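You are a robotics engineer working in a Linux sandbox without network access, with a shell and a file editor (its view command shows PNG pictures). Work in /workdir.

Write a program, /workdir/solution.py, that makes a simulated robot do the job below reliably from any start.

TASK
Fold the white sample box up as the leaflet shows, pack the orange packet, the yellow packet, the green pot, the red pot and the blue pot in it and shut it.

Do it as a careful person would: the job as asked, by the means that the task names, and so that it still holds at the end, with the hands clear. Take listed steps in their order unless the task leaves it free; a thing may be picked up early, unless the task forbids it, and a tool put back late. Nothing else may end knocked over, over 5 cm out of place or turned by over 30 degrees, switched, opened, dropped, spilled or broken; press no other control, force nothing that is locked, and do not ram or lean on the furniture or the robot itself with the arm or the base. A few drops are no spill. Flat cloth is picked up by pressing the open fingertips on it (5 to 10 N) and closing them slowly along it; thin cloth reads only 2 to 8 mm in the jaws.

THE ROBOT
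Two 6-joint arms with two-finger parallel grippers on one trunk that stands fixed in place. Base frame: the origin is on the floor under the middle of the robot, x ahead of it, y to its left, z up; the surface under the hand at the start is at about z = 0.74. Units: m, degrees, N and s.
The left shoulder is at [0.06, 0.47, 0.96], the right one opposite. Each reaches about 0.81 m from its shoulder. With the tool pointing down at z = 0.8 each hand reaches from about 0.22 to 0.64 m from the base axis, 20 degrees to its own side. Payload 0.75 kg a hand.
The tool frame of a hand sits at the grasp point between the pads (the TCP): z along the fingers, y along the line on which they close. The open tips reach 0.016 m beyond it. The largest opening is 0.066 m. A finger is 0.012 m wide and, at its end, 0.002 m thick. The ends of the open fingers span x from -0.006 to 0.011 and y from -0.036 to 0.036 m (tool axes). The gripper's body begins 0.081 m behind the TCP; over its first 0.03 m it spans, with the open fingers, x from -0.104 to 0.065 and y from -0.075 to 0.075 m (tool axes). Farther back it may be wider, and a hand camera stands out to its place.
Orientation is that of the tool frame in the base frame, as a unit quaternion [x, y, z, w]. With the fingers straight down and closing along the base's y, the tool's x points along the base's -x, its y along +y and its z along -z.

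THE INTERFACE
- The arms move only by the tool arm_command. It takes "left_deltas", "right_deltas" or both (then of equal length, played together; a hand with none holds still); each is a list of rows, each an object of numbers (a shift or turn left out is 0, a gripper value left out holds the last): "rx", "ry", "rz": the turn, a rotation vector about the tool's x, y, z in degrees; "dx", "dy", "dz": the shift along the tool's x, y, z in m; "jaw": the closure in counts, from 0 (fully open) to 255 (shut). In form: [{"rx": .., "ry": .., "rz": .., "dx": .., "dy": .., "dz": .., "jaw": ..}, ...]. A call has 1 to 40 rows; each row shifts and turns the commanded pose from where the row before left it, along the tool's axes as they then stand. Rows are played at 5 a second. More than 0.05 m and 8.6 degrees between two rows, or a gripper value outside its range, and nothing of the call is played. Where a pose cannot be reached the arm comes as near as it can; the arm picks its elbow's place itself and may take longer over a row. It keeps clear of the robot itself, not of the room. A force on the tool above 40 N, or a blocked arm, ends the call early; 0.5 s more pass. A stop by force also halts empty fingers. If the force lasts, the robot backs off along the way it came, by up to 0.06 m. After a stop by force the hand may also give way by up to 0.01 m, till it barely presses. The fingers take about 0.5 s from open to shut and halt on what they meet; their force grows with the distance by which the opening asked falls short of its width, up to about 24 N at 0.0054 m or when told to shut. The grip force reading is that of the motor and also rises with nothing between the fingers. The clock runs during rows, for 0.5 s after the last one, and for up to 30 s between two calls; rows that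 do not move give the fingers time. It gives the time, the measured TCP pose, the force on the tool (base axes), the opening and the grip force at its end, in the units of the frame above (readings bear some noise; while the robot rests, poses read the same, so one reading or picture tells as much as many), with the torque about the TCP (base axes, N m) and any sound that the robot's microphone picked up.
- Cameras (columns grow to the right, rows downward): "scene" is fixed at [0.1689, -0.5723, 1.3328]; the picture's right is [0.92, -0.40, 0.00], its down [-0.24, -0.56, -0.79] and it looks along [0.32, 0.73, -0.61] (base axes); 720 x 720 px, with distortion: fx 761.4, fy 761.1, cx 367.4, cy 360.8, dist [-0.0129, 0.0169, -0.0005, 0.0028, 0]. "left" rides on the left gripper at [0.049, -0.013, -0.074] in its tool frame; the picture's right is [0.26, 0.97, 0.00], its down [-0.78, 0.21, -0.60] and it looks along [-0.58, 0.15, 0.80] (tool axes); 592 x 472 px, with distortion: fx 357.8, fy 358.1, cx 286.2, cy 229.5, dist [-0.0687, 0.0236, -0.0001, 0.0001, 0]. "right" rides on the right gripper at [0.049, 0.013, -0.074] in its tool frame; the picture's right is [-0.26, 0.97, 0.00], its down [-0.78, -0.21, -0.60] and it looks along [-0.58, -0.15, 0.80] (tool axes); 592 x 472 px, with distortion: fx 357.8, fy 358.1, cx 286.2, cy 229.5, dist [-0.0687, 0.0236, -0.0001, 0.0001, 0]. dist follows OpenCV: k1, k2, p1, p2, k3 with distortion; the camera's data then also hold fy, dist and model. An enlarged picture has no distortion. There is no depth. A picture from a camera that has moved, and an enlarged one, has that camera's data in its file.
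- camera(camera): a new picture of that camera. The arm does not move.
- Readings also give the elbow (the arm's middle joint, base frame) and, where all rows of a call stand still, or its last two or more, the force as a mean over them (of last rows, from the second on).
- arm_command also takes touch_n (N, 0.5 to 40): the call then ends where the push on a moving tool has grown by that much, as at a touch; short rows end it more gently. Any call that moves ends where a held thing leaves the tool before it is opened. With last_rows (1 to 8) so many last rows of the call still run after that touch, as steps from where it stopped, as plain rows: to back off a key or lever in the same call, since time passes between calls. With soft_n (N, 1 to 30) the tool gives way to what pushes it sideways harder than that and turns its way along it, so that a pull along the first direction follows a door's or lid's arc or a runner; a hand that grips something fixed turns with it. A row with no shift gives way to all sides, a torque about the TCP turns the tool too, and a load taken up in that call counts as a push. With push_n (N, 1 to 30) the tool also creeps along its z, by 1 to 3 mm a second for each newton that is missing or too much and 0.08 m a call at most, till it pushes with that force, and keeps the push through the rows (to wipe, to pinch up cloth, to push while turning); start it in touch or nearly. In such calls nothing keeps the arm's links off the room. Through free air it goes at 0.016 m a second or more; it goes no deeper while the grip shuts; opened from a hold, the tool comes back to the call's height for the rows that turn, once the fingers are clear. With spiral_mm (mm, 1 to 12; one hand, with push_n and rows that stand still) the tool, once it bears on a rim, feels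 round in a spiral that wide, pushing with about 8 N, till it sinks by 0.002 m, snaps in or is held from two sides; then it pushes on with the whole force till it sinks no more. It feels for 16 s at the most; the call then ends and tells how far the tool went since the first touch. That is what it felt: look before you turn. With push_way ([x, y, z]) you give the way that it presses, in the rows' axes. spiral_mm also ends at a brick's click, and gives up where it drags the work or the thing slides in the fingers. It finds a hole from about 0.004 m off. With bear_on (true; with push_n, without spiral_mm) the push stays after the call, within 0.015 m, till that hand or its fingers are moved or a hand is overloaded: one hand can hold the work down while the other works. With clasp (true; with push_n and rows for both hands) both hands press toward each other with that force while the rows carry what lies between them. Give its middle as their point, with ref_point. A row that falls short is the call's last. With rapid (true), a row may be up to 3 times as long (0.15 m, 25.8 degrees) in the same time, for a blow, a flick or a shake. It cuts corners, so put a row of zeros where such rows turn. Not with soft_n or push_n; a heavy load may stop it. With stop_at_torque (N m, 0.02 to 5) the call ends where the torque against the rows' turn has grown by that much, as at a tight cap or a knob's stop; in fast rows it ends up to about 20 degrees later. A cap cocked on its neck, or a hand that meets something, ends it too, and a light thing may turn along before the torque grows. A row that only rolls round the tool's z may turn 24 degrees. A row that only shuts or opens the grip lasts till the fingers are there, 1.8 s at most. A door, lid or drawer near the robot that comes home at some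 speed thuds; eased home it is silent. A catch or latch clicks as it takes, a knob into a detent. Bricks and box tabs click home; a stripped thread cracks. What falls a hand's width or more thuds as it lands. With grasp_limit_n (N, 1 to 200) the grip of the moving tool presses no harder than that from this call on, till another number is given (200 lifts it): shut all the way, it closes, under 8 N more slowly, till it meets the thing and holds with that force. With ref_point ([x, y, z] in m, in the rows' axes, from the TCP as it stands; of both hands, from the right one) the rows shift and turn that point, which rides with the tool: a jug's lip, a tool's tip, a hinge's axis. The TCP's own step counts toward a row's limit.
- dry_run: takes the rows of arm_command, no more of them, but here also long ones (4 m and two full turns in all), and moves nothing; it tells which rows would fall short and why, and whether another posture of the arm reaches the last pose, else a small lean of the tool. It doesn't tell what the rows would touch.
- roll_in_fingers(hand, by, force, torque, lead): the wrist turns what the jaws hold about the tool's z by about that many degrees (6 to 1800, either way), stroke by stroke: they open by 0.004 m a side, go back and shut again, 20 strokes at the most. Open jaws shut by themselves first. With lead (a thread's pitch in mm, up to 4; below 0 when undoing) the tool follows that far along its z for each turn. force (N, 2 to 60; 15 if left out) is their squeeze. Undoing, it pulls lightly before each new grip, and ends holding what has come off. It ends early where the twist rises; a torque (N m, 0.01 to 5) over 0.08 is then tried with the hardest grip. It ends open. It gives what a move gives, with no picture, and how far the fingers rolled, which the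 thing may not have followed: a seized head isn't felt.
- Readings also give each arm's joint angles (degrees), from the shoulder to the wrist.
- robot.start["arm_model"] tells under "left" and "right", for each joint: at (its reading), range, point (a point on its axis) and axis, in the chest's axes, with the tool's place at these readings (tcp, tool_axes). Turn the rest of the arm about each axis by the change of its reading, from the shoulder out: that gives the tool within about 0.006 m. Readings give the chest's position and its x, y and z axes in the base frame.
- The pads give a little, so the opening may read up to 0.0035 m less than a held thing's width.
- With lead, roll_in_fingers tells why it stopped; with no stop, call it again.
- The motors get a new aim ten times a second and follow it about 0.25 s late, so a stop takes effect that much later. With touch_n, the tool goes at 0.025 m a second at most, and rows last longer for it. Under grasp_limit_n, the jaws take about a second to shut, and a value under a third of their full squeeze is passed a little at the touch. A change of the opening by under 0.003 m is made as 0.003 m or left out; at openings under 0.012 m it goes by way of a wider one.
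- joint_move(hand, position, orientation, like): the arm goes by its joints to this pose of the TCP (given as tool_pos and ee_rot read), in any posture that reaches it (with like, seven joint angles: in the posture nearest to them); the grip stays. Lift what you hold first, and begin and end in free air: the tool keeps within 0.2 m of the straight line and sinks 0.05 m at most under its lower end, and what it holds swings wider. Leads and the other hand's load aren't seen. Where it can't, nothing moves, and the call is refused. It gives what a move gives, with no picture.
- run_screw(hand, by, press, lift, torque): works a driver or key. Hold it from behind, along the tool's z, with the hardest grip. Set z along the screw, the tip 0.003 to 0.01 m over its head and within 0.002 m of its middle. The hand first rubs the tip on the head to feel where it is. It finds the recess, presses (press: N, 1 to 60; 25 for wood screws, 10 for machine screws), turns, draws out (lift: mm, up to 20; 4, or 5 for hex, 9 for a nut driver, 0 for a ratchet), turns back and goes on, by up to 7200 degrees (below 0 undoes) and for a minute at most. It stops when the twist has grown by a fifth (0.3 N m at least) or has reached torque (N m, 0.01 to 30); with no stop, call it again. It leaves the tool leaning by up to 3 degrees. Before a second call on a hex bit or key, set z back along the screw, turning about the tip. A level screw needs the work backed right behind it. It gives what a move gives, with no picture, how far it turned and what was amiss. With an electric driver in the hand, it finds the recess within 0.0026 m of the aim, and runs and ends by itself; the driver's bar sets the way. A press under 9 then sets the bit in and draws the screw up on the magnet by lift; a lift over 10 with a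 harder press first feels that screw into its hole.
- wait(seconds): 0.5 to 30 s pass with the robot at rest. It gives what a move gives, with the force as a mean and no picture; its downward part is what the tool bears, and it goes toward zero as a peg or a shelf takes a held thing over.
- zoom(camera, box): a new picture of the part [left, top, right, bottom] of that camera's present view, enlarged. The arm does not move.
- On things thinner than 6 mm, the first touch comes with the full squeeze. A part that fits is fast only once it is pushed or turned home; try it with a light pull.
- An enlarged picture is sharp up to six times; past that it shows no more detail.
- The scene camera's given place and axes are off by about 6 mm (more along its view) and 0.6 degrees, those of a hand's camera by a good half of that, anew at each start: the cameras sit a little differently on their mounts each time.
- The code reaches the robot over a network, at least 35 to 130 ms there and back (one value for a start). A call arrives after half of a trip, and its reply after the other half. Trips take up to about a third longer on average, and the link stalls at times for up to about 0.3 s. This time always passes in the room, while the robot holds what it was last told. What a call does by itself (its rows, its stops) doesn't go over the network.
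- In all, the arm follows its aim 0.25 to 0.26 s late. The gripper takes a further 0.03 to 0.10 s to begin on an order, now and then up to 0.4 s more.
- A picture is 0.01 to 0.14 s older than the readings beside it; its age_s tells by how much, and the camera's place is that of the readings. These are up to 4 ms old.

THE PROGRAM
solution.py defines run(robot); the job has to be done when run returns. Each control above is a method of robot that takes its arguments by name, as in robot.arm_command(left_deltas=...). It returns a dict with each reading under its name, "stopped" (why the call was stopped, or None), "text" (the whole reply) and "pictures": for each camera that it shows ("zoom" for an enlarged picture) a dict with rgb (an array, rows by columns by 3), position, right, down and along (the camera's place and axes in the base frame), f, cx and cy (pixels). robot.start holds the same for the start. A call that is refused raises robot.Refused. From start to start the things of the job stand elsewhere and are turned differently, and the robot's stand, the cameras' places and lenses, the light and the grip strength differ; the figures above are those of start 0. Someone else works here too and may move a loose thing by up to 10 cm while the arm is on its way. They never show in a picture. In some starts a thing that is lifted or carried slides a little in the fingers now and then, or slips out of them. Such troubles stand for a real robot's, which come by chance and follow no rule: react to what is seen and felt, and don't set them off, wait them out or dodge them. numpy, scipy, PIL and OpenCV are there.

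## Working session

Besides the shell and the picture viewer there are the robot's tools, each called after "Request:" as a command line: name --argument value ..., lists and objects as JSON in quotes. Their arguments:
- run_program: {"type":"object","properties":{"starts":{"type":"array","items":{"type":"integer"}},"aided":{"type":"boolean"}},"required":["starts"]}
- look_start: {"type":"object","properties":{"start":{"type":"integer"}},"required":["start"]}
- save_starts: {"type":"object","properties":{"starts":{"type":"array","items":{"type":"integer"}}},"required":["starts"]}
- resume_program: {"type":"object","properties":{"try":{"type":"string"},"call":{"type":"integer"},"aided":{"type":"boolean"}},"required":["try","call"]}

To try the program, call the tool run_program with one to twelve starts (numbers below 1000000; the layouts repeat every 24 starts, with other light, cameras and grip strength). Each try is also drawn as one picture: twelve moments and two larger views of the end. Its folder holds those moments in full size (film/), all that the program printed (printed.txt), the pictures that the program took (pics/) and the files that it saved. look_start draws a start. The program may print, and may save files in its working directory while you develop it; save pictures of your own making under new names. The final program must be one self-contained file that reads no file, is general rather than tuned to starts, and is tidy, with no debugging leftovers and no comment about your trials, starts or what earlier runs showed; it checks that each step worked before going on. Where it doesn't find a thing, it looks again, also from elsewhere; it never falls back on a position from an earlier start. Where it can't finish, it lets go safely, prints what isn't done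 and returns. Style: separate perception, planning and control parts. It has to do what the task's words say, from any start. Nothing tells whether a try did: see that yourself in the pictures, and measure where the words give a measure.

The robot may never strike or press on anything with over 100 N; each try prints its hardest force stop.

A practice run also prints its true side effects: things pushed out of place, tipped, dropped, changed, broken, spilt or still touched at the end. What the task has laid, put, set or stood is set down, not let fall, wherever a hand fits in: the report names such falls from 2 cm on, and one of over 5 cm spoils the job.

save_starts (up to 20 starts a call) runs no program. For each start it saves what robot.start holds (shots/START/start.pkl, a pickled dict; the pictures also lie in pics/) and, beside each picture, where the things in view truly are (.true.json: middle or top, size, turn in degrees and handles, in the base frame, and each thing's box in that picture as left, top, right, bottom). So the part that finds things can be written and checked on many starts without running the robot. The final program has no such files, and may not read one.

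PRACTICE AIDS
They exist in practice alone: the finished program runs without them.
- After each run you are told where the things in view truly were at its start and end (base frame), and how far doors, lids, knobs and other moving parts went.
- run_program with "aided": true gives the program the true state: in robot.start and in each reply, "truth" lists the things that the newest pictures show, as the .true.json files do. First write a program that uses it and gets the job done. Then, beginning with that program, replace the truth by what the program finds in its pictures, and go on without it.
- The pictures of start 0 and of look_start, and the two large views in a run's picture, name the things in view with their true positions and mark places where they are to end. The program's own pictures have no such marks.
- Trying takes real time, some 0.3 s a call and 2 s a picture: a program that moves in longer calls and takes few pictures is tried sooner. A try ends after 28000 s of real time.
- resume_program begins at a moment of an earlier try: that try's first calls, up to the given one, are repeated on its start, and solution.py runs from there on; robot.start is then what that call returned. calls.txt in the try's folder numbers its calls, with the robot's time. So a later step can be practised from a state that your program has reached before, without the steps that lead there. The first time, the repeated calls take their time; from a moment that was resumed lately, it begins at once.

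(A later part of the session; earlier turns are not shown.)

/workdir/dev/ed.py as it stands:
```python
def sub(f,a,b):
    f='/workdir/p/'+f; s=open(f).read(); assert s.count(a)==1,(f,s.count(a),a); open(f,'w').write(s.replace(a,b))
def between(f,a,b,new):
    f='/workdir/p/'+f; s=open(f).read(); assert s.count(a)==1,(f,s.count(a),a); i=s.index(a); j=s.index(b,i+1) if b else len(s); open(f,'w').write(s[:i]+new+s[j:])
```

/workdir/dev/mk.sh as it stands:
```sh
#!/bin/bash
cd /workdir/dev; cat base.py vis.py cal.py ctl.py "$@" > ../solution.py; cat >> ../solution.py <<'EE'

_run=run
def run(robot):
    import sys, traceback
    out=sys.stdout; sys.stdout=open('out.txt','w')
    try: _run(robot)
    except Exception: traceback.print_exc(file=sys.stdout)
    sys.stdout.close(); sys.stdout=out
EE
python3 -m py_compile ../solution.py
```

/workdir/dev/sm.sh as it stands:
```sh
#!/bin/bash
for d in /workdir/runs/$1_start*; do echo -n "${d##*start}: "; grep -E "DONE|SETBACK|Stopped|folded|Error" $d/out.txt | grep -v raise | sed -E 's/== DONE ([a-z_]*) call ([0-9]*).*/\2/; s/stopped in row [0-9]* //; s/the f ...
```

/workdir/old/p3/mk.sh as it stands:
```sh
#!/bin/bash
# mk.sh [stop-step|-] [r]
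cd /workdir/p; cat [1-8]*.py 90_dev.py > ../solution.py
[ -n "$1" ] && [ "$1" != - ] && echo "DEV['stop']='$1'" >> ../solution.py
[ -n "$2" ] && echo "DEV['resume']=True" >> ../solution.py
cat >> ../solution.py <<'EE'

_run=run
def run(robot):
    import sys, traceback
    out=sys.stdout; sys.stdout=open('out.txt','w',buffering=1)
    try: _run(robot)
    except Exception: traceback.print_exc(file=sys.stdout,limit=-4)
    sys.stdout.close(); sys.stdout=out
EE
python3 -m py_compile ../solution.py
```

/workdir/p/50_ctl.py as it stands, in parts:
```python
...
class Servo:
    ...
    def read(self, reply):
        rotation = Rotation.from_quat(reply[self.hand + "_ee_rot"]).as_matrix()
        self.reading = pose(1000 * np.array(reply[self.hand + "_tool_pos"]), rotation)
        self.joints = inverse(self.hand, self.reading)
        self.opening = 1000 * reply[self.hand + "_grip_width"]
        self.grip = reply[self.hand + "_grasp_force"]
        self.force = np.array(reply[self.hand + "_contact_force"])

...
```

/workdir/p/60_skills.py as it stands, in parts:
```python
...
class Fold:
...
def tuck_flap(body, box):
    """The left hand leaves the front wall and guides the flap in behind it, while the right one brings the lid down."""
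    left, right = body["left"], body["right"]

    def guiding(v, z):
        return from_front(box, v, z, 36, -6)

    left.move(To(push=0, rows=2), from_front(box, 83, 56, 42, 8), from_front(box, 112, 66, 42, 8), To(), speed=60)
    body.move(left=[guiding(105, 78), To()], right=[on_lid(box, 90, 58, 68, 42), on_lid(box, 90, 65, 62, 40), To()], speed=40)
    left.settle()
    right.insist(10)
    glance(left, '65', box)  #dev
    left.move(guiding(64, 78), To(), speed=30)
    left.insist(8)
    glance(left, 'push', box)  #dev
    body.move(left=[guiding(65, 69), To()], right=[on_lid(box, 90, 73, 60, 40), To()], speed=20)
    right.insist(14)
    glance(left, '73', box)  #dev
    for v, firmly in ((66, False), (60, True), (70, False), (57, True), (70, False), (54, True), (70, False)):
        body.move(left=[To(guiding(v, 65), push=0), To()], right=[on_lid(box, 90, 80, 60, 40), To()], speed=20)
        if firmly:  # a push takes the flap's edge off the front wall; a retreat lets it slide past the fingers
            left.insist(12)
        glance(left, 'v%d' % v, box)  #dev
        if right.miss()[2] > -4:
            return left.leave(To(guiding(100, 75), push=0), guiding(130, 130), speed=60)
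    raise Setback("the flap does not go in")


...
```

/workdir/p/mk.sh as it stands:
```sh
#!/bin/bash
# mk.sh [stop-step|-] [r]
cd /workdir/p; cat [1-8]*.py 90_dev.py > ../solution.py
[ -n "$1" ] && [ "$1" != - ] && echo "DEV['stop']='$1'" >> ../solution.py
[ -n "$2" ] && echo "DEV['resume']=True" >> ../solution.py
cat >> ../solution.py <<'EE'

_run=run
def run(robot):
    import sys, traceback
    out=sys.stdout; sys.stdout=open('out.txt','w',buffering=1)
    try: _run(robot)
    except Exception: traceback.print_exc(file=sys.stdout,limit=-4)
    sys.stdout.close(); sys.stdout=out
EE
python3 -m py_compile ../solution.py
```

```bash
cd /workdir; cat > dev/tk.sh <<'EOF'
#!/bin/bash
sed -n '/ajar/,$p' /workdir/runs/$1/out.txt | python3 -c "
import sys,re
for l in sys.stdin:
    if l.startswith('  . '):
        head=l[:l.index(' w',40)]; print(re.sub(r' +',' ',head),' '.join(re.findall(r'\b(?:BW|LID|FL)=\d+|@\S+',l)))
    else: print(l[:120].rstrip())
"
EOF
chmod +x dev/tk.sh; dev/tk.sh 089_start16
```

```text
 . ajar r tip [ 2.2 -28.2 101.2] miss [-2. 1. -5.] F [-2. -2. 3.] LID=47 FL=65 BW=90 @345,13,1,1
 . 65 l tip [ 0.7 112.1 82.3] miss [-1. 1. -0.] F [ 1. -1. -3.] LID=68 FL=65 BW=90 @345,13,1,1
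 . 65 r tip [ 1.6 -29.4 74.5] miss [-2. -0. -1.] F [-2. 1. 4.] LID=68 FL=65 BW=90 @345,13,1,1
 . push l tip [ 0.5 70.5 82. ] miss [-0. 2. 0.] F [-1. 4. 2.] FL=88 LID=76 BW=86 @345,11,1,1
 . push r tip [ 1.4 -30.1 72.3] miss [-1. 0. 2.] F [-1. -1. 2.] FL=88 LID=76 BW=86 @345,11,1,1
 . 73 l tip [ 0.7 70.4 76. ] miss [ -1. 2. -13.] F [-6. 14. 24.] FL=80 LID=80 BW=86 @346,9,1,1
 . 73 r tip [ 2.5 -30.3 68.8] miss [-2. 2. -4.] F [-10. -17. 20.] FL=80 LID=80 BW=86 @346,9,1,1
 . v66 l tip [ 6.7 82.2 58.3] miss [-7. -8. 1.] F [1. 6. 4.] FL=86 LID=74 BW=91 @348,10,1,1
 . v66 r tip [ 4.4 -24.8 69.5] miss [ -4. -1. -11.] F [ -8. -18. 23.] FL=86 LID=74 BW=91 @348,10,1,1
 . v60 l tip [ 1. 70. 58.3] miss [-1. -2. 1.] F [ 1. -1. -0.] LID=92 FL=88 BW=89 @343,8,1,-2
 . v60 r tip [ -3.1 -20.6 54.5] miss [ 3. -6. 4.] F [-1. -3. 4.] LID=92 FL=88 BW=89 @343,8,1,-2
 . home r tip [ -2.9 -19.8 52.7] miss [ 3. -5. -5.] F [ 1. 0. 22.] LID=93 BW=89 FL=87 @343,8,1,-2
 . off r tip [ 0.4 -23.7 119.7] miss [-0. -2. -2.] F [ 0. 1. -2.] LID=94 BW=88 FL=85 @343,8,1,-2
LOOK 007 l m1015 168 0.74  [347.   5.  -2.] err [ 0.3 -0.1  0.2] *BW=87(-) ?LID=90(94)
LOOK 008 l m1015 450 0.83  [348.   6.  -2.] err [1.  0.3 0.2] *BW=87(88) *LID=94(94)
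== DONE shut call 1020 t 2025 real 198
The box is folded, packed and shut.
```

```bash
cd /workdir; sed -i 's/^DEV\["z"\]=.*/DEV["z"]=[71,78,78,78,78,78,78,78]/' solution.py; tail -2 solution.py
```

```text
DEV["z"]=[71,78,78,78,78,78,78,78]
```

Request:
resume_program --try "085_start16" --call 972 --aided true

```text
start 16: the program ran to its end; ended at 2020 s after 43 calls; force stops 0; side effects: none; picture: runs/090_start16/film.png
truly, at the start (base frame, m): white sample box middle [0.344, -0.018, 0.741], turned -180.0 degrees; orange packet middle [0.552, -0.062, 0.75], turned 14.0 degrees; white sample box inside top [0.344, -0.019, 0.743], turned -180.0 degrees; yellow packet middle [0.543, -0.212, 0.75], turned 1.0 degrees; green pot middle [0.487, 0.206, 0.75], turned -45.0 degrees; red pot middle [0.545, 0.105, 0.75], turned -103.0 degrees; blue pot middle [0.541, 0.003, 0.75], turned -89.0 degrees; white sample box inner wall middle [0.343, 0.142, 0.741], turned to 0.0 degrees (shut 90.0, open 0.0); white sample box wall top middle [0.344, 0.116, 0.741], turned to -0.0 degrees (shut 90.0, open 0.0); white sample box front wall middle [0.344, 0.088, 0.741], turned to -0.0 degrees (shut 90.0, open 0.0); white sample box lid middle [0.345, -0.224, 0.741], turned to 0.0 degrees (shut 90.0, open 0.0); white sample box back wall middle [0.345, -0.123, 0.741], turned to -0.0 degrees (shut 90.0, open 0.0); white sample box left front ear middle [0.469, 0.091, 0.741], turned to -0.0 degrees (shut 90.0, open 0.0); white sample box left lid wing middle [0.461, -0.226, 0.741], turned to 0.0 degrees (shut 90.0, open 0.0); white sample box left back ear middle [0.47, -0.122, 0.741], turned to 0.0 degrees (shut 90.0, open 0.0); white sample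 box lid flap middle [0.346, -0.32, 0.741], turned to 0.0 degrees (shut 90.0, open 0.0)
truly, at the end (base frame, m): white sample box inside top [0.344, 0.012, 0.743], turned -180.0 degrees; upright grey clip middle [0.375, -0.41, 0.753], turned -90.0 degrees; upright grey clip middle [0.375, -0.446, 0.753], turned -90.0 degrees; upright grey clip middle [0.375, -0.482, 0.753], turned -90.0 degrees; upright grey clip middle [0.375, -0.518, 0.753], turned -90.0 degrees; small red t-shirt middle [0.426, 0.505, 0.742], its own corners (two of the hem, then the upper outer ends) [[0.194, 0.339, 0.742], [0.194, 0.672, 0.742], [0.541, 0.758, 0.743], [0.541, 0.253, 0.743]], the middle of its top edge [0.629, 0.505, 0.742], 100% lying open; long sample strip middle [0.575, -0.41, 0.768], turned -90.0 degrees; short sample strip middle [0.562, -0.446, 0.762], turned -90.0 degrees; medium sample strip middle [0.567, -0.482, 0.765], turned -90.0 degrees; long sample strip middle [0.575, -0.518, 0.768], turned -90.0 degrees; white sample box wall top middle [0.344, 0.092, 0.789], turned to 91.0 degrees (shut 90.0, open 0.0); white sample box front wall middle [0.344, 0.096, 0.766], turned to 89.4 degrees (shut 90.0, open 0.0); white sample box back wall middle [0.345, -0.069, 0.766], turned to 87.5 degrees (shut 90.0, open 0.0); white sample box inner wall middle [0.344, 0.088, 0.766], turned to 88.1 degrees (shut 90.0, open 0.0); white sample box lid flap middle [0.344, 0.084, 0.767], turned to 86.1 degrees (shut 90.0, open 0.0); leaflet middle [0.694, -0.53, 0.873], turned -90.0 degrees
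truly, parts that move: white sample box inner wall turns from 90 (shut) to 0 (open) degrees: 0 at the start, 0 to 89.1 on the way, 88.1 at the end; white sample box wall top turns from 90 (shut) to 0 (open) degrees: -0 at the start, -0 to 91.2 on the way, 91 at the end; white sample box front wall turns from 90 (shut) to 0 (open) degrees: -0 at the start, -0 to 89.4 on the way, 89.4 at the end; white sample box lid turns from 90 (shut) to 0 (open) degrees: 0 at the start, -0.1 to 93.6 on the way, 93.6 at the end; white sample box back wall turns from 90 (shut) to 0 (open) degrees: -0 at the start, -0 to 90.7 on the way, 87.5 at the end; white sample box left front ear turns from 90 (shut) to 0 (open) degrees: -0 at the start, -0 to -0 on the way, -0 at the end; white sample box left lid wing turns from 90 (shut) to 0 (open) degrees: 0 at the start, 0 to 90.4 on the way, 90 at the end; white sample box left back ear turns from 90 (shut) to 0 (open) degrees: 0 at the start, 0 to 93.6 on the way, 89.7 at the end
```

```bash
cd /workdir; dev/tk.sh 090_start16
```

```text
 . ajar r tip [ 2.6 -27.4 100.5] miss [-2. -0. -4.] F [-3. -3. 4.] LID=48 FL=65 BW=90 @345,13,1,1
 . 65 l tip [ 1.2 112.3 66.4] miss [-1. 1. -1.] F [ 1. -0. -2.] LID=70 FL=65 BW=90 @345,13,1,1
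 . 65 r tip [ 0.3 -30.4 72.4] miss [-0. 0. 1.] F [-0. -1. 4.] LID=70 FL=65 BW=90 @345,13,1,1
 . push l tip [ 1.2 71.2 64.6] miss [-1. 1. 0.] F [ 1. 4. -3.] FL=107 LID=65 BW=91 @347,15,1,0
 . push r tip [ 2.3 -30.2 75. ] miss [-2. 0. -1.] F [-3. -5. 12.] FL=107 LID=65 BW=91 @347,15,1,0
 . 73 l tip [-8. 67.6 62.6] miss [8. 5. 1.] F [-0. -0. 1.] LID=94 FL=86 BW=88 @342,8,1,1
 . 73 r tip [ -3.4 -34.6 54.3] miss [ 3. 6. 11.] F [3. 1. 4.] LID=94 FL=86 BW=88 @342,8,1,1
 . v66 l tip [-1.9 72.8 59. ] miss [2. 1. 0.] F [-0. -0. 1.] LID=92 FL=88 BW=91 @342,8,1,1
 . v66 r tip [ -3.4 -32.3 53.2] miss [3. 6. 5.] F [-3. -4. 14.] LID=92 FL=88 BW=91 @342,8,1,1
 . home r tip [ -1.9 -30. 52.7] miss [ 2. 5. -5.] F [ -7. -12. 31.] LID=92 BW=91 FL=89 @343,10,1,1
 . off r tip [ 0.7 -25.6 117.5] miss [-1. 0. 0.] F [-0. 0. -2.] LID=94 BW=88 FL=86 @344,14,1,0
LOOK 006 l m1010 200 0.90  [348.  11.   1.] err [-0.1 -0.4  0.2] *BW=87(-) ?LID=90(94)
LOOK 007 l m1010 457 0.95  [348.  12.   1.] err [-0.3  0.3  0.2] *BW=87(88) *LID=94(94)
== DONE shut call 1015 t 2020 real 191
The box is folded, packed and shut.
```

```bash
cd /workdir; cat > /tmp/e.py <<'EOF'
exec(open('/workdir/dev/ed.py').read())
sub('60_skills.py','guiding(105, 78)','guiding(105, 77)')
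sub('60_skills.py','guiding(64, 78)','guiding(64, 77)')
EOF
python3 /tmp/e.py; cd p; ./mk.sh
```

```text
(no output)
```

Request:
run_program --starts '[10,12,30,42,43,44,46,47]' --aided true

```text
start 10: the program ran to its end; ended at 1997 s after 979 calls; force stops 0; side effects: none; picture: runs/091_start10/film.png
truly, at the start (base frame, m): white sample box middle [0.394, 0.107, 0.741], turned 160.0 degrees; orange packet middle [0.543, -0.191, 0.75], turned 83.0 degrees; white sample box inside top [0.393, 0.105, 0.743], turned 160.0 degrees; yellow packet middle [0.581, -0.095, 0.75], turned -11.0 degrees; green pot middle [0.6, 0.24, 0.75], turned -82.0 degrees; red pot middle [0.6, 0.158, 0.75], turned -102.0 degrees; blue pot middle [0.586, 0.058, 0.75], turned -102.0 degrees; white sample box front wall middle [0.43, 0.207, 0.741], turned to -0.0 degrees (shut 90.0, open 0.0); white sample box wall top middle [0.439, 0.232, 0.741], turned to -0.0 degrees (shut 90.0, open 0.0); white sample box inner wall middle [0.448, 0.258, 0.741], turned to -0.0 degrees (shut 90.0, open 0.0); white sample box right front ear middle [0.312, 0.251, 0.741], turned to -0.0 degrees (shut 90.0, open 0.0); white sample box left front ear middle [0.548, 0.166, 0.741], turned to -0.0 degrees (shut 90.0, open 0.0); white sample box right side middle [0.276, 0.15, 0.741], turned to 0.0 degrees (shut 90.0, open 0.0); white sample box left side middle [0.512, 0.064, 0.741], turned to 0.0 degrees (shut 90.0, open 0.0); white sample box back wall middle [0.358, 0.008, 0.741], turned to -0.0 degrees (shut 90.0, open 0.0); white sample box right back ear middle [0.24, 0.051, 0.741], turned to 0.0 degrees (shut 90.0, open 0.0)
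truly, at the end (base frame, m): white sample box inside top [0.347, 0.086, 0.743], turned -179.0 degrees; upright grey clip middle [0.425, -0.396, 0.753], turned -90.0 degrees; upright grey clip middle [0.425, -0.36, 0.753], turned -90.0 degrees; upright grey clip middle [0.425, -0.432, 0.753], turned -90.0 degrees; upright grey clip middle [0.425, -0.468, 0.753], turned -90.0 degrees; white sample box wall top middle [0.346, 0.167, 0.789], turned to 92.1 degrees (shut 90.0, open 0.0); white sample box front wall middle [0.346, 0.17, 0.766], turned to 89.4 degrees (shut 90.0, open 0.0); small red t-shirt middle [0.476, 0.555, 0.742], its own corners (two of the hem, then the upper outer ends) [[0.244, 0.389, 0.742], [0.244, 0.722, 0.742], [0.591, 0.808, 0.743], [0.591, 0.303, 0.743]], the middle of its top edge [0.679, 0.555, 0.742], 100% lying open; white sample box inner wall middle [0.346, 0.163, 0.766], turned to 87.1 degrees (shut 90.0, open 0.0); white sample box lid flap middle [0.346, 0.158, 0.769], turned to 86.6 degrees (shut 90.0, open 0.0); long sample strip middle [0.625, -0.36, 0.768], turned -90.0 degrees; short sample strip middle [0.612, -0.396, 0.762], turned -90.0 degrees; medium sample strip middle [0.617, -0.432, 0.765], turned -90.0 degrees; long sample strip middle [0.625, -0.468, 0.768], turned -90.0 degrees; white sample box lid middle [0.347, 0.081, 0.789], turned to 93.1 degrees (shut 90.0, open 0.0); white sample box right lid wing middle [0.251, 0.083, 0.77], turned to 92.4 degrees (shut 90.0, open 0.0)
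truly, parts that move: white sample box front wall turns from 90 (shut) to 0 (open) degrees: -0 at the start, -0.1 to 90.7 on the way, 89.4 at the end; white sample box wall top turns from 90 (shut) to 0 (open) degrees: -0 at the start, -0 to 101.7 on the way, 92.1 at the end; white sample box inner wall turns from 90 (shut) to 0 (open) degrees: -0 at the start, -1.2 to 109.5 on the way, 87.1 at the end; white sample box right front ear turns from 90 (shut) to 0 (open) degrees: -0 at the start, -2.1 to 120.1 on the way, 89.6 at the end; white sample box left front ear turns from 90 (shut) to 0 (open) degrees: -0 at the start, -11 to 124.2 on the way, 89.6 at the end; white sample box right side turns from 90 (shut) to 0 (open) degrees: 0 at the start, 0 to 134.8 on the way, 89.7 at the end; white sample box left side turns from 90 (shut) to 0 (open) degrees: 0 at the start, 0 to 139.8 on the way, 89.4 at the end; white sample box back wall turns from 90 (shut) to 0 (open) degrees: -0 at the start, -1.6 to 90.6 on the way, 87.4 at the end

start 12: the program ran to its end; ended at 2149 s after 1013 calls; force stops 1, the hardest at 40 N; side effects: none; picture: runs/091_start12/film.png
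truly, at the start (base frame, m): white sample box middle [0.334, 0.107, 0.741], turned 154.0 degrees; orange packet middle [0.483, -0.12, 0.75], turned -59.0 degrees; white sample box inside top [0.334, 0.106, 0.743], turned 154.0 degrees; yellow packet middle [0.469, -0.234, 0.75], turned 146.0 degrees; green pot middle [0.55, 0.19, 0.75], turned -82.0 degrees; red pot middle [0.55, 0.108, 0.75], turned -102.0 degrees; blue pot middle [0.529, 0.018, 0.75], turned -96.0 degrees; white sample box left lid wing middle [0.345, -0.131, 0.741], turned to 0.0 degrees (shut 90.0, open 0.0); white sample box left back ear middle [0.4, -0.042, 0.741], turned to 0.0 degrees (shut 90.0, open 0.0); white sample box lid middle [0.243, -0.077, 0.741], turned to 0.0 degrees (shut 90.0, open 0.0); white sample box back wall middle [0.287, 0.013, 0.741], turned to -0.0 degrees (shut 90.0, open 0.0); white sample box left side middle [0.447, 0.052, 0.741], turned to 0.0 degrees (shut 90.0, open 0.0); white sample box lid flap middle [0.2, -0.164, 0.741], turned to 0.0 degrees (shut 90.0, open 0.0); white sample box front wall middle [0.381, 0.202, 0.741], turned to -0.0 degrees (shut 90.0, open 0.0); white sample box right side middle [0.222, 0.163, 0.741], turned to 0.0 degrees (shut 90.0, open 0.0); white sample box wall top middle [0.393, 0.227, 0.741], turned to -0.0 degrees (shut 90.0, open 0.0)
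truly, at the end (base frame, m): white sample box inside top [0.342, 0.093, 0.743], turned -179.0 degrees; upright grey clip middle [0.375, -0.41, 0.753], turned -90.0 degrees; upright grey clip middle [0.375, -0.446, 0.753], turned -90.0 degrees; upright grey clip middle [0.375, -0.482, 0.753], turned -90.0 degrees; upright grey clip middle [0.375, -0.518, 0.753], turned -90.0 degrees; small red t-shirt middle [0.426, 0.505, 0.742], its own corners (two of the hem, then the upper outer ends) [[0.195, 0.338, 0.742], [0.195, 0.672, 0.742], [0.541, 0.758, 0.743], [0.541, 0.252, 0.743]], the middle of its top edge [0.629, 0.505, 0.742], 100% lying open; white sample box wall top middle [0.341, 0.173, 0.789], turned to 90.6 degrees (shut 90.0, open 0.0); white sample box front wall middle [0.341, 0.176, 0.766], turned to 89.4 degrees (shut 90.0, open 0.0); white sample box inner wall middle [0.341, 0.169, 0.766], turned to 88.6 degrees (shut 90.0, open 0.0); white sample box lid flap middle [0.341, 0.164, 0.766], turned to 85.8 degrees (shut 90.0, open 0.0); long sample strip middle [0.575, -0.41, 0.768], turned -90.0 degrees; short sample strip middle [0.562, -0.446, 0.762], turned -90.0 degrees; medium sample strip middle [0.567, -0.482, 0.765], turned -90.0 degrees; long sample strip middle [0.575, -0.518, 0.768], turned -90.0 degrees; white sample box lid middle [0.342, 0.087, 0.788], turned to 93.9 degrees (shut 90.0, open 0.0); white sample box right lid wing middle [0.245, 0.089, 0.769], turned to 92.3 degrees (shut 90.0, open 0.0)
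truly, parts that move: white sample box left lid wing turns from 90 (shut) to 0 (open) degrees: 0 at the start, 0 to 158.4 on the way, 92.7 at the end; white sample box left back ear turns from 90 (shut) to 0 (open) degrees: 0 at the start, -9.5 to 150.2 on the way, 89.4 at the end; white sample box lid turns from 90 (shut) to 0 (open) degrees: 0 at the start, -0.2 to 94.1 on the way, 93.9 at the end; white sample box back wall turns from 90 (shut) to 0 (open) degrees: -0 at the start, -1.6 to 90.7 on the way, 87.5 at the end; white sample box left side turns from 90 (shut) to 0 (open) degrees: 0 at the start, 0 to 139.1 on the way, 89.6 at the end; white sample box lid flap turns from 90 (shut) to 0 (open) degrees: 0 at the start, 0 to 119.6 on the way, 85.8 at the end; white sample box front wall turns from 90 (shut) to 0 (open) degrees: -0 at the start, -0.1 to 90.5 on the way, 89.4 at the end; white sample box right side turns from 90 (shut) to 0 (open) degrees: 0 at the start, 0 to 143.5 on the way, 89.6 at the end

start 30: the program ran to its end; ended at 1649 s after 790 calls; force stops 0; side effects: none; picture: runs/091_start30/film.png
truly, at the start (base frame, m): white sample box middle [0.389, 0.011, 0.741], turned -177.0 degrees; orange packet middle [0.598, -0.048, 0.75], turned -99.0 degrees; white sample box inside top [0.389, 0.01, 0.743], turned -177.0 degrees; yellow packet middle [0.607, -0.197, 0.75], turned -97.0 degrees; green pot middle [0.554, 0.194, 0.75], turned -89.0 degrees; red pot middle [0.6, 0.108, 0.75], turned -102.0 degrees; blue pot middle [0.596, 0.031, 0.75], turned -80.0 degrees; ink pad middle [0.31, -0.998, 0.828], turned 180.0 degrees; upright grey clip middle [0.425, -0.518, 0.753], turned -90.0 degrees;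 white sample box inner wall middle [0.38, 0.171, 0.741], turned to 0.0 degrees (shut 90.0, open 0.0); white sample box wall top middle [0.382, 0.144, 0.741], turned to -0.0 degrees (shut 90.0, open 0.0); white sample box right front ear middle [0.258, 0.111, 0.741], turned to -0.0 degrees (shut 90.0, open 0.0); white sample box front wall middle [0.383, 0.117, 0.741], turned to -0.0 degrees (shut 90.0, open 0.0); upright grey clip middle [0.425, -0.482, 0.753], turned -90.0 degrees; white sample box right side middle [0.264, 0.004, 0.741], turned to 0.0 degrees (shut 90.0, open 0.0); white sample box left front ear middle [0.509, 0.125, 0.741], turned to -0.0 degrees (shut 90.0, open 0.0)
truly, at the end (base frame, m): white sample box inside top [0.35, 0.009, 0.743], turned -180.0 degrees; upright grey clip middle [0.425, -0.41, 0.753], turned -90.0 degrees; upright grey clip middle [0.425, -0.446, 0.753], turned -90.0 degrees; upright grey clip middle [0.425, -0.482, 0.753], turned -90.0 degrees; upright grey clip middle [0.425, -0.518, 0.753], turned -90.0 degrees; small red t-shirt middle [0.476, 0.505, 0.742], its own corners (two of the hem, then the upper outer ends) [[0.245, 0.338, 0.742], [0.245, 0.671, 0.742], [0.591, 0.757, 0.743], [0.591, 0.253, 0.743]], the middle of its top edge [0.679, 0.505, 0.742], 100% lying open; white sample box wall top middle [0.35, 0.089, 0.789], turned to 93.9 degrees (shut 90.0, open 0.0); long sample strip middle [0.625, -0.41, 0.768], turned -90.0 degrees; short sample strip middle [0.612, -0.446, 0.762], turned -90.0 degrees; medium sample strip middle [0.617, -0.482, 0.765], turned -90.0 degrees; white sample box front wall middle [0.35, 0.093, 0.766], turned to 89.4 degrees (shut 90.0, open 0.0); white sample box inner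 wall middle [0.35, 0.085, 0.765], turned to 85.3 degrees (shut 90.0, open 0.0); white sample box back wall middle [0.35, -0.072, 0.766], turned to 87.5 degrees (shut 90.0, open 0.0); long sample strip middle [0.625, -0.518, 0.768], turned -90.0 degrees; white sample box lid flap middle [0.35, 0.081, 0.763], turned to 84.7 degrees (shut 90.0, open 0.0)
truly, parts that move: white sample box inner wall turns from 90 (shut) to 0 (open) degrees: 0 at the start, -0.6 to 109.9 on the way, 85.3 at the end; white sample box wall top turns from 90 (shut) to 0 (open) degrees: -0 at the start, -0 to 102 on the way, 93.9 at the end; white sample box right front ear turns from 90 (shut) to 0 (open) degrees: -0 at the start, -8.5 to 125.1 on the way, 89.6 at the end; white sample box front wall turns from 90 (shut) to 0 (open) degrees: -0 at the start, -0.1 to 90.7 on the way, 89.4 at the end; white sample box right side turns from 90 (shut) to 0 (open) degrees: 0 at the start, 0 to 138.6 on the way, 89.7 at the end; white sample box left front ear turns from 90 (shut) to 0 (open) degrees: -0 at the start, -4.3 to 124.2 on the way, 89.6 at the end; white sample box lid flap turns from 90 (shut) to 0 (open) degrees: 0 at the start, 0 to 118.3 on the way, 84.7 at the end; white sample box lid turns from 90 (shut) to 0 (open) degrees: 0 at the start, -0.1 to 94.9 on the way, 94.9 at the end

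start 42: the program ran to its end; ended at 404 s after 234 calls; force stops 0; side effects: sample box is still touched; sample box left front ear is still touched; picture: runs/091_start42/film.png
truly, at the start (base frame, m): white sample box middle [0.351, 0.049, 0.741], turned 147.0 degrees; orange packet middle [0.527, -0.123, 0.75], turned -34.0 degrees; white sample box inside top [0.35, 0.048, 0.743], turned 147.0 degrees; yellow packet middle [0.568, -0.238, 0.75], turned -180.0 degrees; green pot middle [0.526, 0.22, 0.75], turned -93.0 degrees; red pot middle [0.59, 0.127, 0.75], turned -94.0 degrees; blue pot middle [0.55, -0.04, 0.75], turned 175.0 degrees; white sample box wall top middle [0.423, 0.161, 0.741], turned to -0.0 degrees (shut 90.0, open 0.0); white sample box front wall middle [0.408, 0.138, 0.741], turned to -0.0 degrees (shut 90.0, open 0.0); white sample box inner wall middle [0.438, 0.184, 0.741], turned to -0.0 degrees (shut 90.0, open 0.0); white sample box right front ear middle [0.304, 0.207, 0.741], turned to -0.0 degrees (shut 90.0, open 0.0); white sample box right side middle [0.245, 0.117, 0.741], turned to 0.0 degrees (shut 90.0, open 0.0); white sample box left lid wing middle [0.335, -0.19, 0.741], turned to 0.0 degrees (shut 90.0, open 0.0); white sample box left front ear middle [0.515, 0.072, 0.741], turned to -0.0 degrees (shut 90.0, open 0.0); white sample box left back ear middle [0.4, -0.107, 0.741], turned to 0.0 degrees (shut 90.0, open 0.0); white sample box lid middle [0.24, -0.125, 0.741], turned to -0.0 degrees (shut 90.0, open 0.0)
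truly, at the end (base frame, m): white sample box middle [0.376, 0.056, 0.742], turned 167.0 degrees; orange packet middle [0.573, -0.121, 0.75], turned -4.0 degrees; white sample box inside top [0.376, 0.054, 0.743], turned 167.0 degrees; yellow packet middle [0.568, -0.238, 0.75], turned -180.0 degrees; green pot middle [0.529, 0.232, 0.75], turned -98.0 degrees; blue pot middle [0.557, -0.039, 0.75], turned 175.0 degrees; white sample box left side middle [0.486, 0.031, 0.763], turned to 62.8 degrees (shut 90.0, open 0.0); white sample box front wall middle [0.4, 0.159, 0.742], turned to 0.1 degrees (shut 90.0, open 0.0); white sample box wall top middle [0.406, 0.186, 0.742], turned to -0.0 degrees (shut 90.0, open 0.0); white sample box inner wall middle [0.412, 0.212, 0.742], turned to -0.0 degrees (shut 90.0, open 0.0); white sample box left back ear middle [0.462, -0.072, 0.763], turned to -0.4 degrees (shut 90.0, open 0.0); white sample box back wall middle [0.352, -0.047, 0.742], turned to -0.0 degrees (shut 90.0, open 0.0); white sample box right front ear middle [0.278, 0.189, 0.742], turned to 0.2 degrees (shut 90.0, open 0.0); white sample box right side middle [0.253, 0.084, 0.742], turned to 0.0 degrees (shut 90.0, open 0.0); white sample box right back ear middle [0.23, -0.019, 0.742], turned to 0.2 degrees (shut 90.0, open 0.0); white sample box left lid wing middle [0.442, -0.174, 0.742], turned to 0.0 degrees (shut 90.0, open 0.0)
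truly, parts that move: white sample box wall top turns from 90 (shut) to 0 (open) degrees: -0 at the start, -0 to -0 on the way, -0 at the end; white sample box front wall turns from 90 (shut) to 0 (open) degrees: -0 at the start, -0 to 0.2 on the way, 0.1 at the end; white sample box inner wall turns from 90 (shut) to 0 (open) degrees: -0 at the start, -0 to -0 on the way, -0 at the end; white sample box right front ear turns from 90 (shut) to 0 (open) degrees: -0 at the start, -0 to 0.2 on the way, 0.2 at the end; white sample box right side turns from 90 (shut) to 0 (open) degrees: 0 at the start, 0 to 0 on the way, 0 at the end; white sample box left lid wing turns from 90 (shut) to 0 (open) degrees: 0 at the start, 0 to 0 on the way, 0 at the end; white sample box left front ear turns from 90 (shut) to 0 (open) degrees: -0 at the start, -9.1 to -0 on the way, -1.7 at the end; white sample box left back ear turns from 90 (shut) to 0 (open) degrees: 0 at the start, -9.1 to 0 on the way, -0.4 at the end

start 43: the program ran to its end; ended at 1833 s after 896 calls; force stops 0; side effects: none; picture: runs/091_start43/film.png
truly, at the start (base frame, m): white sample box middle [0.379, 0.109, 0.741], turned 150.0 degrees; orange packet middle [0.56, -0.015, 0.75], turned -75.0 degrees; white sample box inside top [0.378, 0.107, 0.743], turned 150.0 degrees; yellow packet middle [0.582, -0.131, 0.75], turned 11.0 degrees; green pot middle [0.599, 0.26, 0.75], turned -79.0 degrees; red pot middle [0.6, 0.158, 0.75], turned -102.0 degrees; blue pot middle [0.602, 0.058, 0.75], turned -87.0 degrees; white sample box left lid wing middle [0.373, -0.13, 0.741], turned to 0.0 degrees (shut 90.0, open 0.0); white sample box lid middle [0.275, -0.069,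 0.741], turned to -0.0 degrees (shut 90.0, open 0.0); white sample box left back ear middle [0.434, -0.045, 0.741], turned to 0.0 degrees (shut 90.0, open 0.0); white sample box back wall middle [0.325, 0.017, 0.741], turned to -0.0 degrees (shut 90.0, open 0.0); white sample box lid flap middle [0.226, -0.152, 0.741], turned to 0.0 degrees (shut 90.0, open 0.0); white sample box right front ear middle [0.324, 0.265, 0.741], turned to -0.0 degrees (shut 90.0, open 0.0); white sample box right lid wing middle [0.174, -0.014, 0.741], turned to 0.0 degrees (shut 90.0, open 0.0); white sample box wall top middle [0.446, 0.224, 0.741], turned to -0.0 degrees (shut 90.0, open 0.0); white sample box front wall middle [0.432, 0.2, 0.741], turned to -0.0 degrees (shut 90.0, open 0.0)
truly, at the end (base frame, m): white sample box inside top [0.351, 0.091, 0.743], turned -180.0 degrees; upright grey clip middle [0.425, -0.396, 0.753], turned -90.0 degrees; upright grey clip middle [0.425, -0.36, 0.753], turned -90.0 degrees; upright grey clip middle [0.425, -0.432, 0.753], turned -90.0 degrees; upright grey clip middle [0.425, -0.468, 0.753], turned -90.0 degrees; white sample box wall top middle [0.351, 0.172, 0.79], turned to 85.7 degrees (shut 90.0, open 0.0); white sample box front wall middle [0.351, 0.175, 0.766], turned to 89.4 degrees (shut 90.0, open 0.0); white sample box inner wall middle [0.351, 0.168, 0.766], turned to 93.4 degrees (shut 90.0, open 0.0); white sample box lid flap middle [0.351, 0.163, 0.768], turned to 86.5 degrees (shut 90.0, open 0.0); small red t-shirt middle [0.476, 0.555, 0.742], its own corners (two of the hem, then the upper outer ends) [[0.245, 0.388, 0.742], [0.245, 0.721, 0.742], [0.591, 0.807, 0.743], [0.591, 0.303, 0.743]], the middle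 of its top edge [0.679, 0.555, 0.742], 100% lying open; long sample strip middle [0.625, -0.36, 0.768], turned -90.0 degrees; short sample strip middle [0.612, -0.396, 0.762], turned -90.0 degrees; medium sample strip middle [0.617, -0.432, 0.765], turned -90.0 degrees; white sample box lid middle [0.351, 0.086, 0.789], turned to 93.2 degrees (shut 90.0, open 0.0); long sample strip middle [0.625, -0.468, 0.768], turned -90.0 degrees; white sample box right side middle [0.25, 0.092, 0.766], turned to 89.6 degrees (shut 90.0, open 0.0)
truly, parts that move: white sample box left lid wing turns from 90 (shut) to 0 (open) degrees: 0 at the start, 0 to 157.7 on the way, 93.6 at the end; white sample box lid turns from 90 (shut) to 0 (open) degrees: -0 at the start, -0.2 to 94.5 on the way, 93.2 at the end; white sample box left back ear turns from 90 (shut) to 0 (open) degrees: 0 at the start, -4.7 to 147.4 on the way, 89.4 at the end; white sample box back wall turns from 90 (shut) to 0 (open) degrees: -0 at the start, -0.6 to 90.7 on the way, 87.4 at the end; white sample box lid flap turns from 90 (shut) to 0 (open) degrees: 0 at the start, 0 to 118.8 on the way, 86.5 at the end; white sample box right front ear turns from 90 (shut) to 0 (open) degrees: -0 at the start, -3.7 to 126.2 on the way, 89.6 at the end; white sample box right lid wing turns from 90 (shut) to 0 (open) degrees: 0 at the start, 0 to 155.4 on the way, 92.2 at the end; white sample box wall top turns from 90 (shut) to 0 (open) degrees: -0 at the start, -0 to 99 on the way, 85.7 at the end

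start 44: the program ran to its end; ended at 1764 s after 842 calls; force stops 0; side effects: none; picture: runs/091_start44/film.png
truly, at the start (base frame, m): white sample box middle [0.38, 0.14, 0.741], turned 156.0 degrees; orange packet middle [0.566, 0.033, 0.75], turned -103.0 degrees; white sample box inside top [0.379, 0.138, 0.743], turned 156.0 degrees; yellow packet middle [0.592, -0.062, 0.75], turned -19.0 degrees; green pot middle [0.586, 0.279, 0.75], turned 177.0 degrees; red pot middle [0.6, 0.208, 0.75], turned -102.0 degrees; blue pot middle [0.598, 0.136, 0.75], turned -91.0 degrees; white sample box inner wall middle [0.444, 0.286, 0.741], turned to -0.0 degrees (shut 90.0, open 0.0); white sample box wall top middle [0.434, 0.262, 0.741], turned to -0.0 degrees (shut 90.0, open 0.0); white sample box front wall middle [0.423, 0.237, 0.741], turned to -0.0 degrees (shut 90.0, open 0.0); white sample box lid middle [0.296, -0.049, 0.741], turned to 0.0 degrees (shut 90.0, open 0.0); white sample box lid flap middle [0.257, -0.136, 0.741], turned to 0.0 degrees (shut 90.0, open 0.0); white sample box left front ear middle [0.538, 0.187, 0.741], turned to -0.0 degrees (shut 90.0, open 0.0); white sample box right lid wing middle [0.189, -0.005, 0.741], turned to 0.0 degrees (shut 90.0, open 0.0); white sample box back wall middle [0.337, 0.043, 0.741], turned to -0.0 degrees (shut 90.0, open 0.0); white sample box left lid wing middle [0.401, -0.098, 0.741], turned to 0.0 degrees (shut 90.0, open 0.0)
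truly, at the end (base frame, m): white sample box middle [0.354, 0.086, 0.741], turned -180.0 degrees; white sample box inside top [0.354, 0.084, 0.743], turned -180.0 degrees; upright grey clip middle [0.425, -0.382, 0.753], turned -90.0 degrees; upright grey clip middle [0.425, -0.418, 0.753], turned -90.0 degrees; upright grey clip middle [0.425, -0.346, 0.753], turned -90.0 degrees; upright grey clip middle [0.425, -0.31, 0.753], turned -90.0 degrees; white sample box wall top middle [0.353, 0.165, 0.789], turned to 93.2 degrees (shut 90.0, open 0.0); white sample box front wall middle [0.353, 0.168, 0.766], turned to 89.4 degrees (shut 90.0, open 0.0); white sample box inner wall middle [0.353, 0.161, 0.766], turned to 85.9 degrees (shut 90.0, open 0.0); white sample box right front ear middle [0.281, 0.164, 0.766], turned to 89.6 degrees (shut 90.0, open 0.0); white sample box lid flap middle [0.353, 0.156, 0.765], turned to 85.3 degrees (shut 90.0, open 0.0); small red t-shirt middle [0.476, 0.605, 0.742], its own corners (two of the hem, then the upper outer ends) [[0.245, 0.438, 0.742], [0.245, 0.771, 0.742], [0.591, 0.857, 0.743], [0.591, 0.353, 0.743]], the middle of its top edge [0.679, 0.605, 0.742], 100% lying open; medium sample strip middle [0.617, -0.382, 0.765], turned -90.0 degrees; long sample strip middle [0.625, -0.418, 0.768], turned -90.0 degrees; short sample strip middle [0.612, -0.346, 0.762], turned -90.0 degrees; long sample strip middle [0.625, -0.31, 0.768], turned -90.0 degrees
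truly, parts that move: white sample box inner wall turns from 90 (shut) to 0 (open) degrees: -0 at the start, -1.1 to 108 on the way, 85.9 at the end; white sample box wall top turns from 90 (shut) to 0 (open) degrees: -0 at the start, -0 to 100.8 on the way, 93.2 at the end; white sample box front wall turns from 90 (shut) to 0 (open) degrees: -0 at the start, -0.1 to 90.8 on the way, 89.4 at the end; white sample box lid turns from 90 (shut) to 0 (open) degrees: 0 at the start, -0.3 to 94.4 on the way, 94.4 at the end; white sample box lid flap turns from 90 (shut) to 0 (open) degrees: 0 at the start, 0 to 119.3 on the way, 85.3 at the end; white sample box left front ear turns from 90 (shut) to 0 (open) degrees: -0 at the start, -20.2 to 123.6 on the way, 89.6 at the end; white sample box right lid wing turns from 90 (shut) to 0 (open) degrees: 0 at the start, 0 to 158.9 on the way, 94 at the end; white sample box back wall turns from 90 (shut) to 0 (open) degrees: -0 at the start, -1.3 to 90.6 on the way, 87.5 at the end

start 46: the program ran to its end; ended at 1875 s after 898 calls; force stops 0; side effects: none; picture: runs/091_start46/film.png
truly, at the start (base frame, m): white sample box middle [0.313, 0.007, 0.741], turned 153.0 degrees; orange packet middle [0.537, -0.053, 0.75], turned -83.0 degrees; white sample box inside top [0.312, 0.005, 0.743], turned 153.0 degrees; yellow packet middle [0.455, -0.161, 0.75], turned 111.0 degrees; green pot middle [0.443, 0.223, 0.75], turned -111.0 degrees; red pot middle [0.522, 0.187, 0.75], turned -126.0 degrees; blue pot middle [0.543, 0.047, 0.75], turned -93.0 degrees; white sample box left back ear middle [0.376, -0.144, 0.741], turned to 0.0 degrees (shut 90.0, open 0.0); white sample box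 inner wall middle [0.386, 0.149, 0.741], turned to 0.0 degrees (shut 90.0, open 0.0); white sample box back wall middle [0.264, -0.087, 0.741], turned to -0.0 degrees (shut 90.0, open 0.0); white sample box wall top middle [0.374, 0.125, 0.741], turned to -0.0 degrees (shut 90.0, open 0.0); white sample box left side middle [0.425, -0.051, 0.741], turned to 0.0 degrees (shut 90.0, open 0.0); white sample box front wall middle [0.362, 0.101, 0.741], turned to -0.0 degrees (shut 90.0, open 0.0); white sample box left lid wing middle [0.319, -0.232, 0.741], turned to 0.0 degrees (shut 90.0, open 0.0); white sample box right front ear middle [0.251, 0.16, 0.741], turned to -0.0 degrees (shut 90.0, open 0.0); white sample box lid middle [0.218, -0.176, 0.741], turned to -0.0 degrees (shut 90.0, open 0.0)
truly, at the end (base frame, m): white sample box middle [0.35, 0.009, 0.741], turned -180.0 degrees; white sample box inside top [0.35, 0.008, 0.743], turned -180.0 degrees; upright grey clip middle [0.375, -0.396, 0.753], turned -90.0 degrees; upright grey clip middle [0.375, -0.36, 0.753], turned -90.0 degrees; upright grey clip middle [0.375, -0.432, 0.753], turned -90.0 degrees; upright grey clip middle [0.375, -0.468, 0.753], turned -90.0 degrees; small red t-shirt middle [0.426, 0.555, 0.742], its own corners (two of the hem, then the upper outer ends) [[0.195, 0.388, 0.742], [0.195, 0.721, 0.742], [0.541, 0.807, 0.743], [0.541, 0.303, 0.743]], the middle of its top edge [0.629, 0.555, 0.742], 100% lying open; long sample strip middle [0.575, -0.36, 0.768], turned -90.0 degrees; short sample strip middle [0.562, -0.396, 0.762], turned -90.0 degrees; medium sample strip middle [0.567, -0.432, 0.765], turned -90.0 degrees; long sample strip middle [0.575, -0.468, 0.768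], turned -90.0 degrees; white sample box wall top middle [0.349, 0.088, 0.789], turned to 94.0 degrees (shut 90.0, open 0.0); white sample box front wall middle [0.349, 0.091, 0.766], turned to 89.4 degrees (shut 90.0, open 0.0); white sample box back wall middle [0.35, -0.073, 0.766], turned to 87.5 degrees (shut 90.0, open 0.0); white sample box inner wall middle [0.349, 0.084, 0.765], turned to 85.1 degrees (shut 90.0, open 0.0); white sample box lid flap middle [0.349, 0.08, 0.766], turned to 85.7 degrees (shut 90.0, open 0.0)
truly, parts that move: white sample box left back ear turns from 90 (shut) to 0 (open) degrees: 0 at the start, -8 to 149 on the way, 89.4 at the end; white sample box inner wall turns from 90 (shut) to 0 (open) degrees: 0 at the start, -1.2 to 109.8 on the way, 85.1 at the end; white sample box back wall turns from 90 (shut) to 0 (open) degrees: -0 at the start, -0.6 to 90.6 on the way, 87.5 at the end; white sample box wall top turns from 90 (shut) to 0 (open) degrees: -0 at the start, -0 to 101.5 on the way, 94 at the end; white sample box left side turns from 90 (shut) to 0 (open) degrees: 0 at the start, 0 to 138.4 on the way, 89.7 at the end; white sample box front wall turns from 90 (shut) to 0 (open) degrees: -0 at the start, -0.1 to 90.5 on the way, 89.4 at the end; white sample box left lid wing turns from 90 (shut) to 0 (open) degrees: 0 at the start, 0 to 156.7 on the way, 92.1 at the end; white sample box right front ear turns from 90 (shut) to 0 (open) degrees: -0 at the start, -12.9 to 121.2 on the way, 89.6 at the end

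start 47: the program ran to its end; ended at 1877 s after 905 calls; force stops 0; side effects: none; picture: runs/091_start47/film.png
truly, at the start (base frame, m): white sample box middle [0.338, 0.107, 0.741], turned -176.0 degrees; orange packet middle [0.546, -0.102, 0.75], turned -90.0 degrees; white sample box inside top [0.338, 0.106, 0.743], turned -176.0 degrees; yellow packet middle [0.549, -0.236, 0.75], turned 5.0 degrees; green pot middle [0.53, 0.193, 0.75], turned -74.0 degrees; red pot middle [0.538, 0.105, 0.75], turned -106.0 degrees; blue pot middle [0.527, 0.009, 0.75], turned 170.0 degrees; white sample box lid middle [0.352, -0.098, 0.741], turned to 0.0 degrees (shut 90.0, open 0.0); white sample box lid flap middle [0.359, -0.194, 0.741], turned to 0.0 degrees (shut 90.0, open 0.0); white sample box front wall middle [0.331, 0.213, 0.741], turned to -0.0 degrees (shut 90.0, open 0.0); white sample box right lid wing middle [0.237, -0.109, 0.741], turned to 0.0 degrees (shut 90.0, open 0.0); white sample box wall top middle [0.329, 0.24, 0.741], turned to -0.0 degrees (shut 90.0, open 0.0); white sample box inner wall middle [0.327, 0.267, 0.741], turned to -0.0 degrees (shut 90.0, open 0.0); white sample box right side middle [0.213, 0.099, 0.741], turned to 0.0 degrees (shut 90.0, open 0.0); white sample box back wall middle [0.345, 0.002, 0.741], turned to -0.0 degrees (shut 90.0, open 0.0); white sample box left side middle [0.464, 0.116, 0.741], turned to 0.0 degrees (shut 90.0, open 0.0)
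truly, at the end (base frame, m): white sample box inside top [0.351, 0.084, 0.743], turned -179.0 degrees; upright grey clip middle [0.375, -0.41, 0.753], turned -90.0 degrees; upright grey clip middle [0.375, -0.446, 0.753], turned -90.0 degrees; upright grey clip middle [0.375, -0.482, 0.753], turned -90.0 degrees; upright grey clip middle [0.375, -0.518, 0.753], turned -90.0 degrees; small red t-shirt middle [0.426, 0.505, 0.742], its own corners (two of the hem, then the upper outer ends) [[0.195, 0.338, 0.742], [0.195, 0.672, 0.742], [0.541, 0.758, 0.742], [0.541, 0.253, 0.742]], the middle of its top edge [0.629, 0.505, 0.742], 100% lying open; white sample box wall top middle [0.35, 0.164, 0.789], turned to 93.0 degrees (shut 90.0, open 0.0); white sample box front wall middle [0.349, 0.167, 0.766], turned to 89.4 degrees (shut 90.0, open 0.0); long sample strip middle [0.575, -0.41, 0.768], turned -90.0 degrees; white sample box inner wall middle [0.35, 0.16, 0.766], turned to 86.2 degrees (shut 90.0, open 0.0); white sample box lid flap middle [0.35, 0.156, 0.769], turned to 86.7 degrees (shut 90.0, open 0.0); short sample strip middle [0.562, -0.446, 0.762], turned -90.0 degrees; medium sample strip middle [0.567, -0.482, 0.765], turned -90.0 degrees; long sample strip middle [0.575, -0.518, 0.768], turned -90.0 degrees; white sample box lid middle [0.351, 0.078, 0.789], turned to 92.9 degrees (shut 90.0, open 0.0); white sample box left lid wing middle [0.446, 0.082, 0.771], turned to 93.4 degrees (shut 90.0, open 0.0)
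truly, parts that move: white sample box lid turns from 90 (shut) to 0 (open) degrees: 0 at the start, -0.3 to 92.9 on the way, 92.9 at the end; white sample box lid flap turns from 90 (shut) to 0 (open) degrees: 0 at the start, 0 to 118.3 on the way, 86.7 at the end; white sample box front wall turns from 90 (shut) to 0 (open) degrees: -0 at the start, -0.1 to 89.9 on the way, 89.4 at the end; white sample box right lid wing turns from 90 (shut) to 0 (open) degrees: 0 at the start, 0 to 157.9 on the way, 93.2 at the end; white sample box wall top turns from 90 (shut) to 0 (open) degrees: -0 at the start, -0 to 103.5 on the way, 93 at the end; white sample box inner wall turns from 90 (shut) to 0 (open) degrees: -0 at the start, -1.3 to 108.6 on the way, 86.2 at the end; white sample box right side turns from 90 (shut) to 0 (open) degrees: 0 at the start, 0 to 144.8 on the way, 89.6 at the end; white sample box back wall turns from 90 (shut) to 0 (open) degrees: -0 at the start, -1.1 to 90.6 on the way, 87.4 at the end
```

```bash
cd /workdir; dev/sm.sh 091
```

```text
10: 36;122;159;232;312;375;474;730;747;911;979;The box is folded, packed and shut.;
12: 36;! 135 (right hand):  40 N ;157;234;290;392;446;550;765;798;946;1013;The box is folded, packed and shut.;
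30: 36;120;132;187;253;296;391;548;565;719;790;The box is folded, packed and shut.;
42: 38;116;! 151 a pose was out of reach;! 165 a pose was out of reach;! 195 the fingers missed the card;! 208 the fingers missed the card;! 221 the fingers missed the card;! 234 the fingers missed the card;RuntimeError: enough;
43: 36;124;140;198;278;335;432;660;677;829;896;The box is folded, packed and shut.;
44: 36;113;125;184;257;318;422;627;643;773;842;The box is folded, packed and shut.;
46: 36;129;217;277;331;373;477;677;696;833;898;The box is folded, packed and shut.;
47: 36;126;199;256;338;394;502;692;709;839;905;The box is folded, packed and shut.;
```

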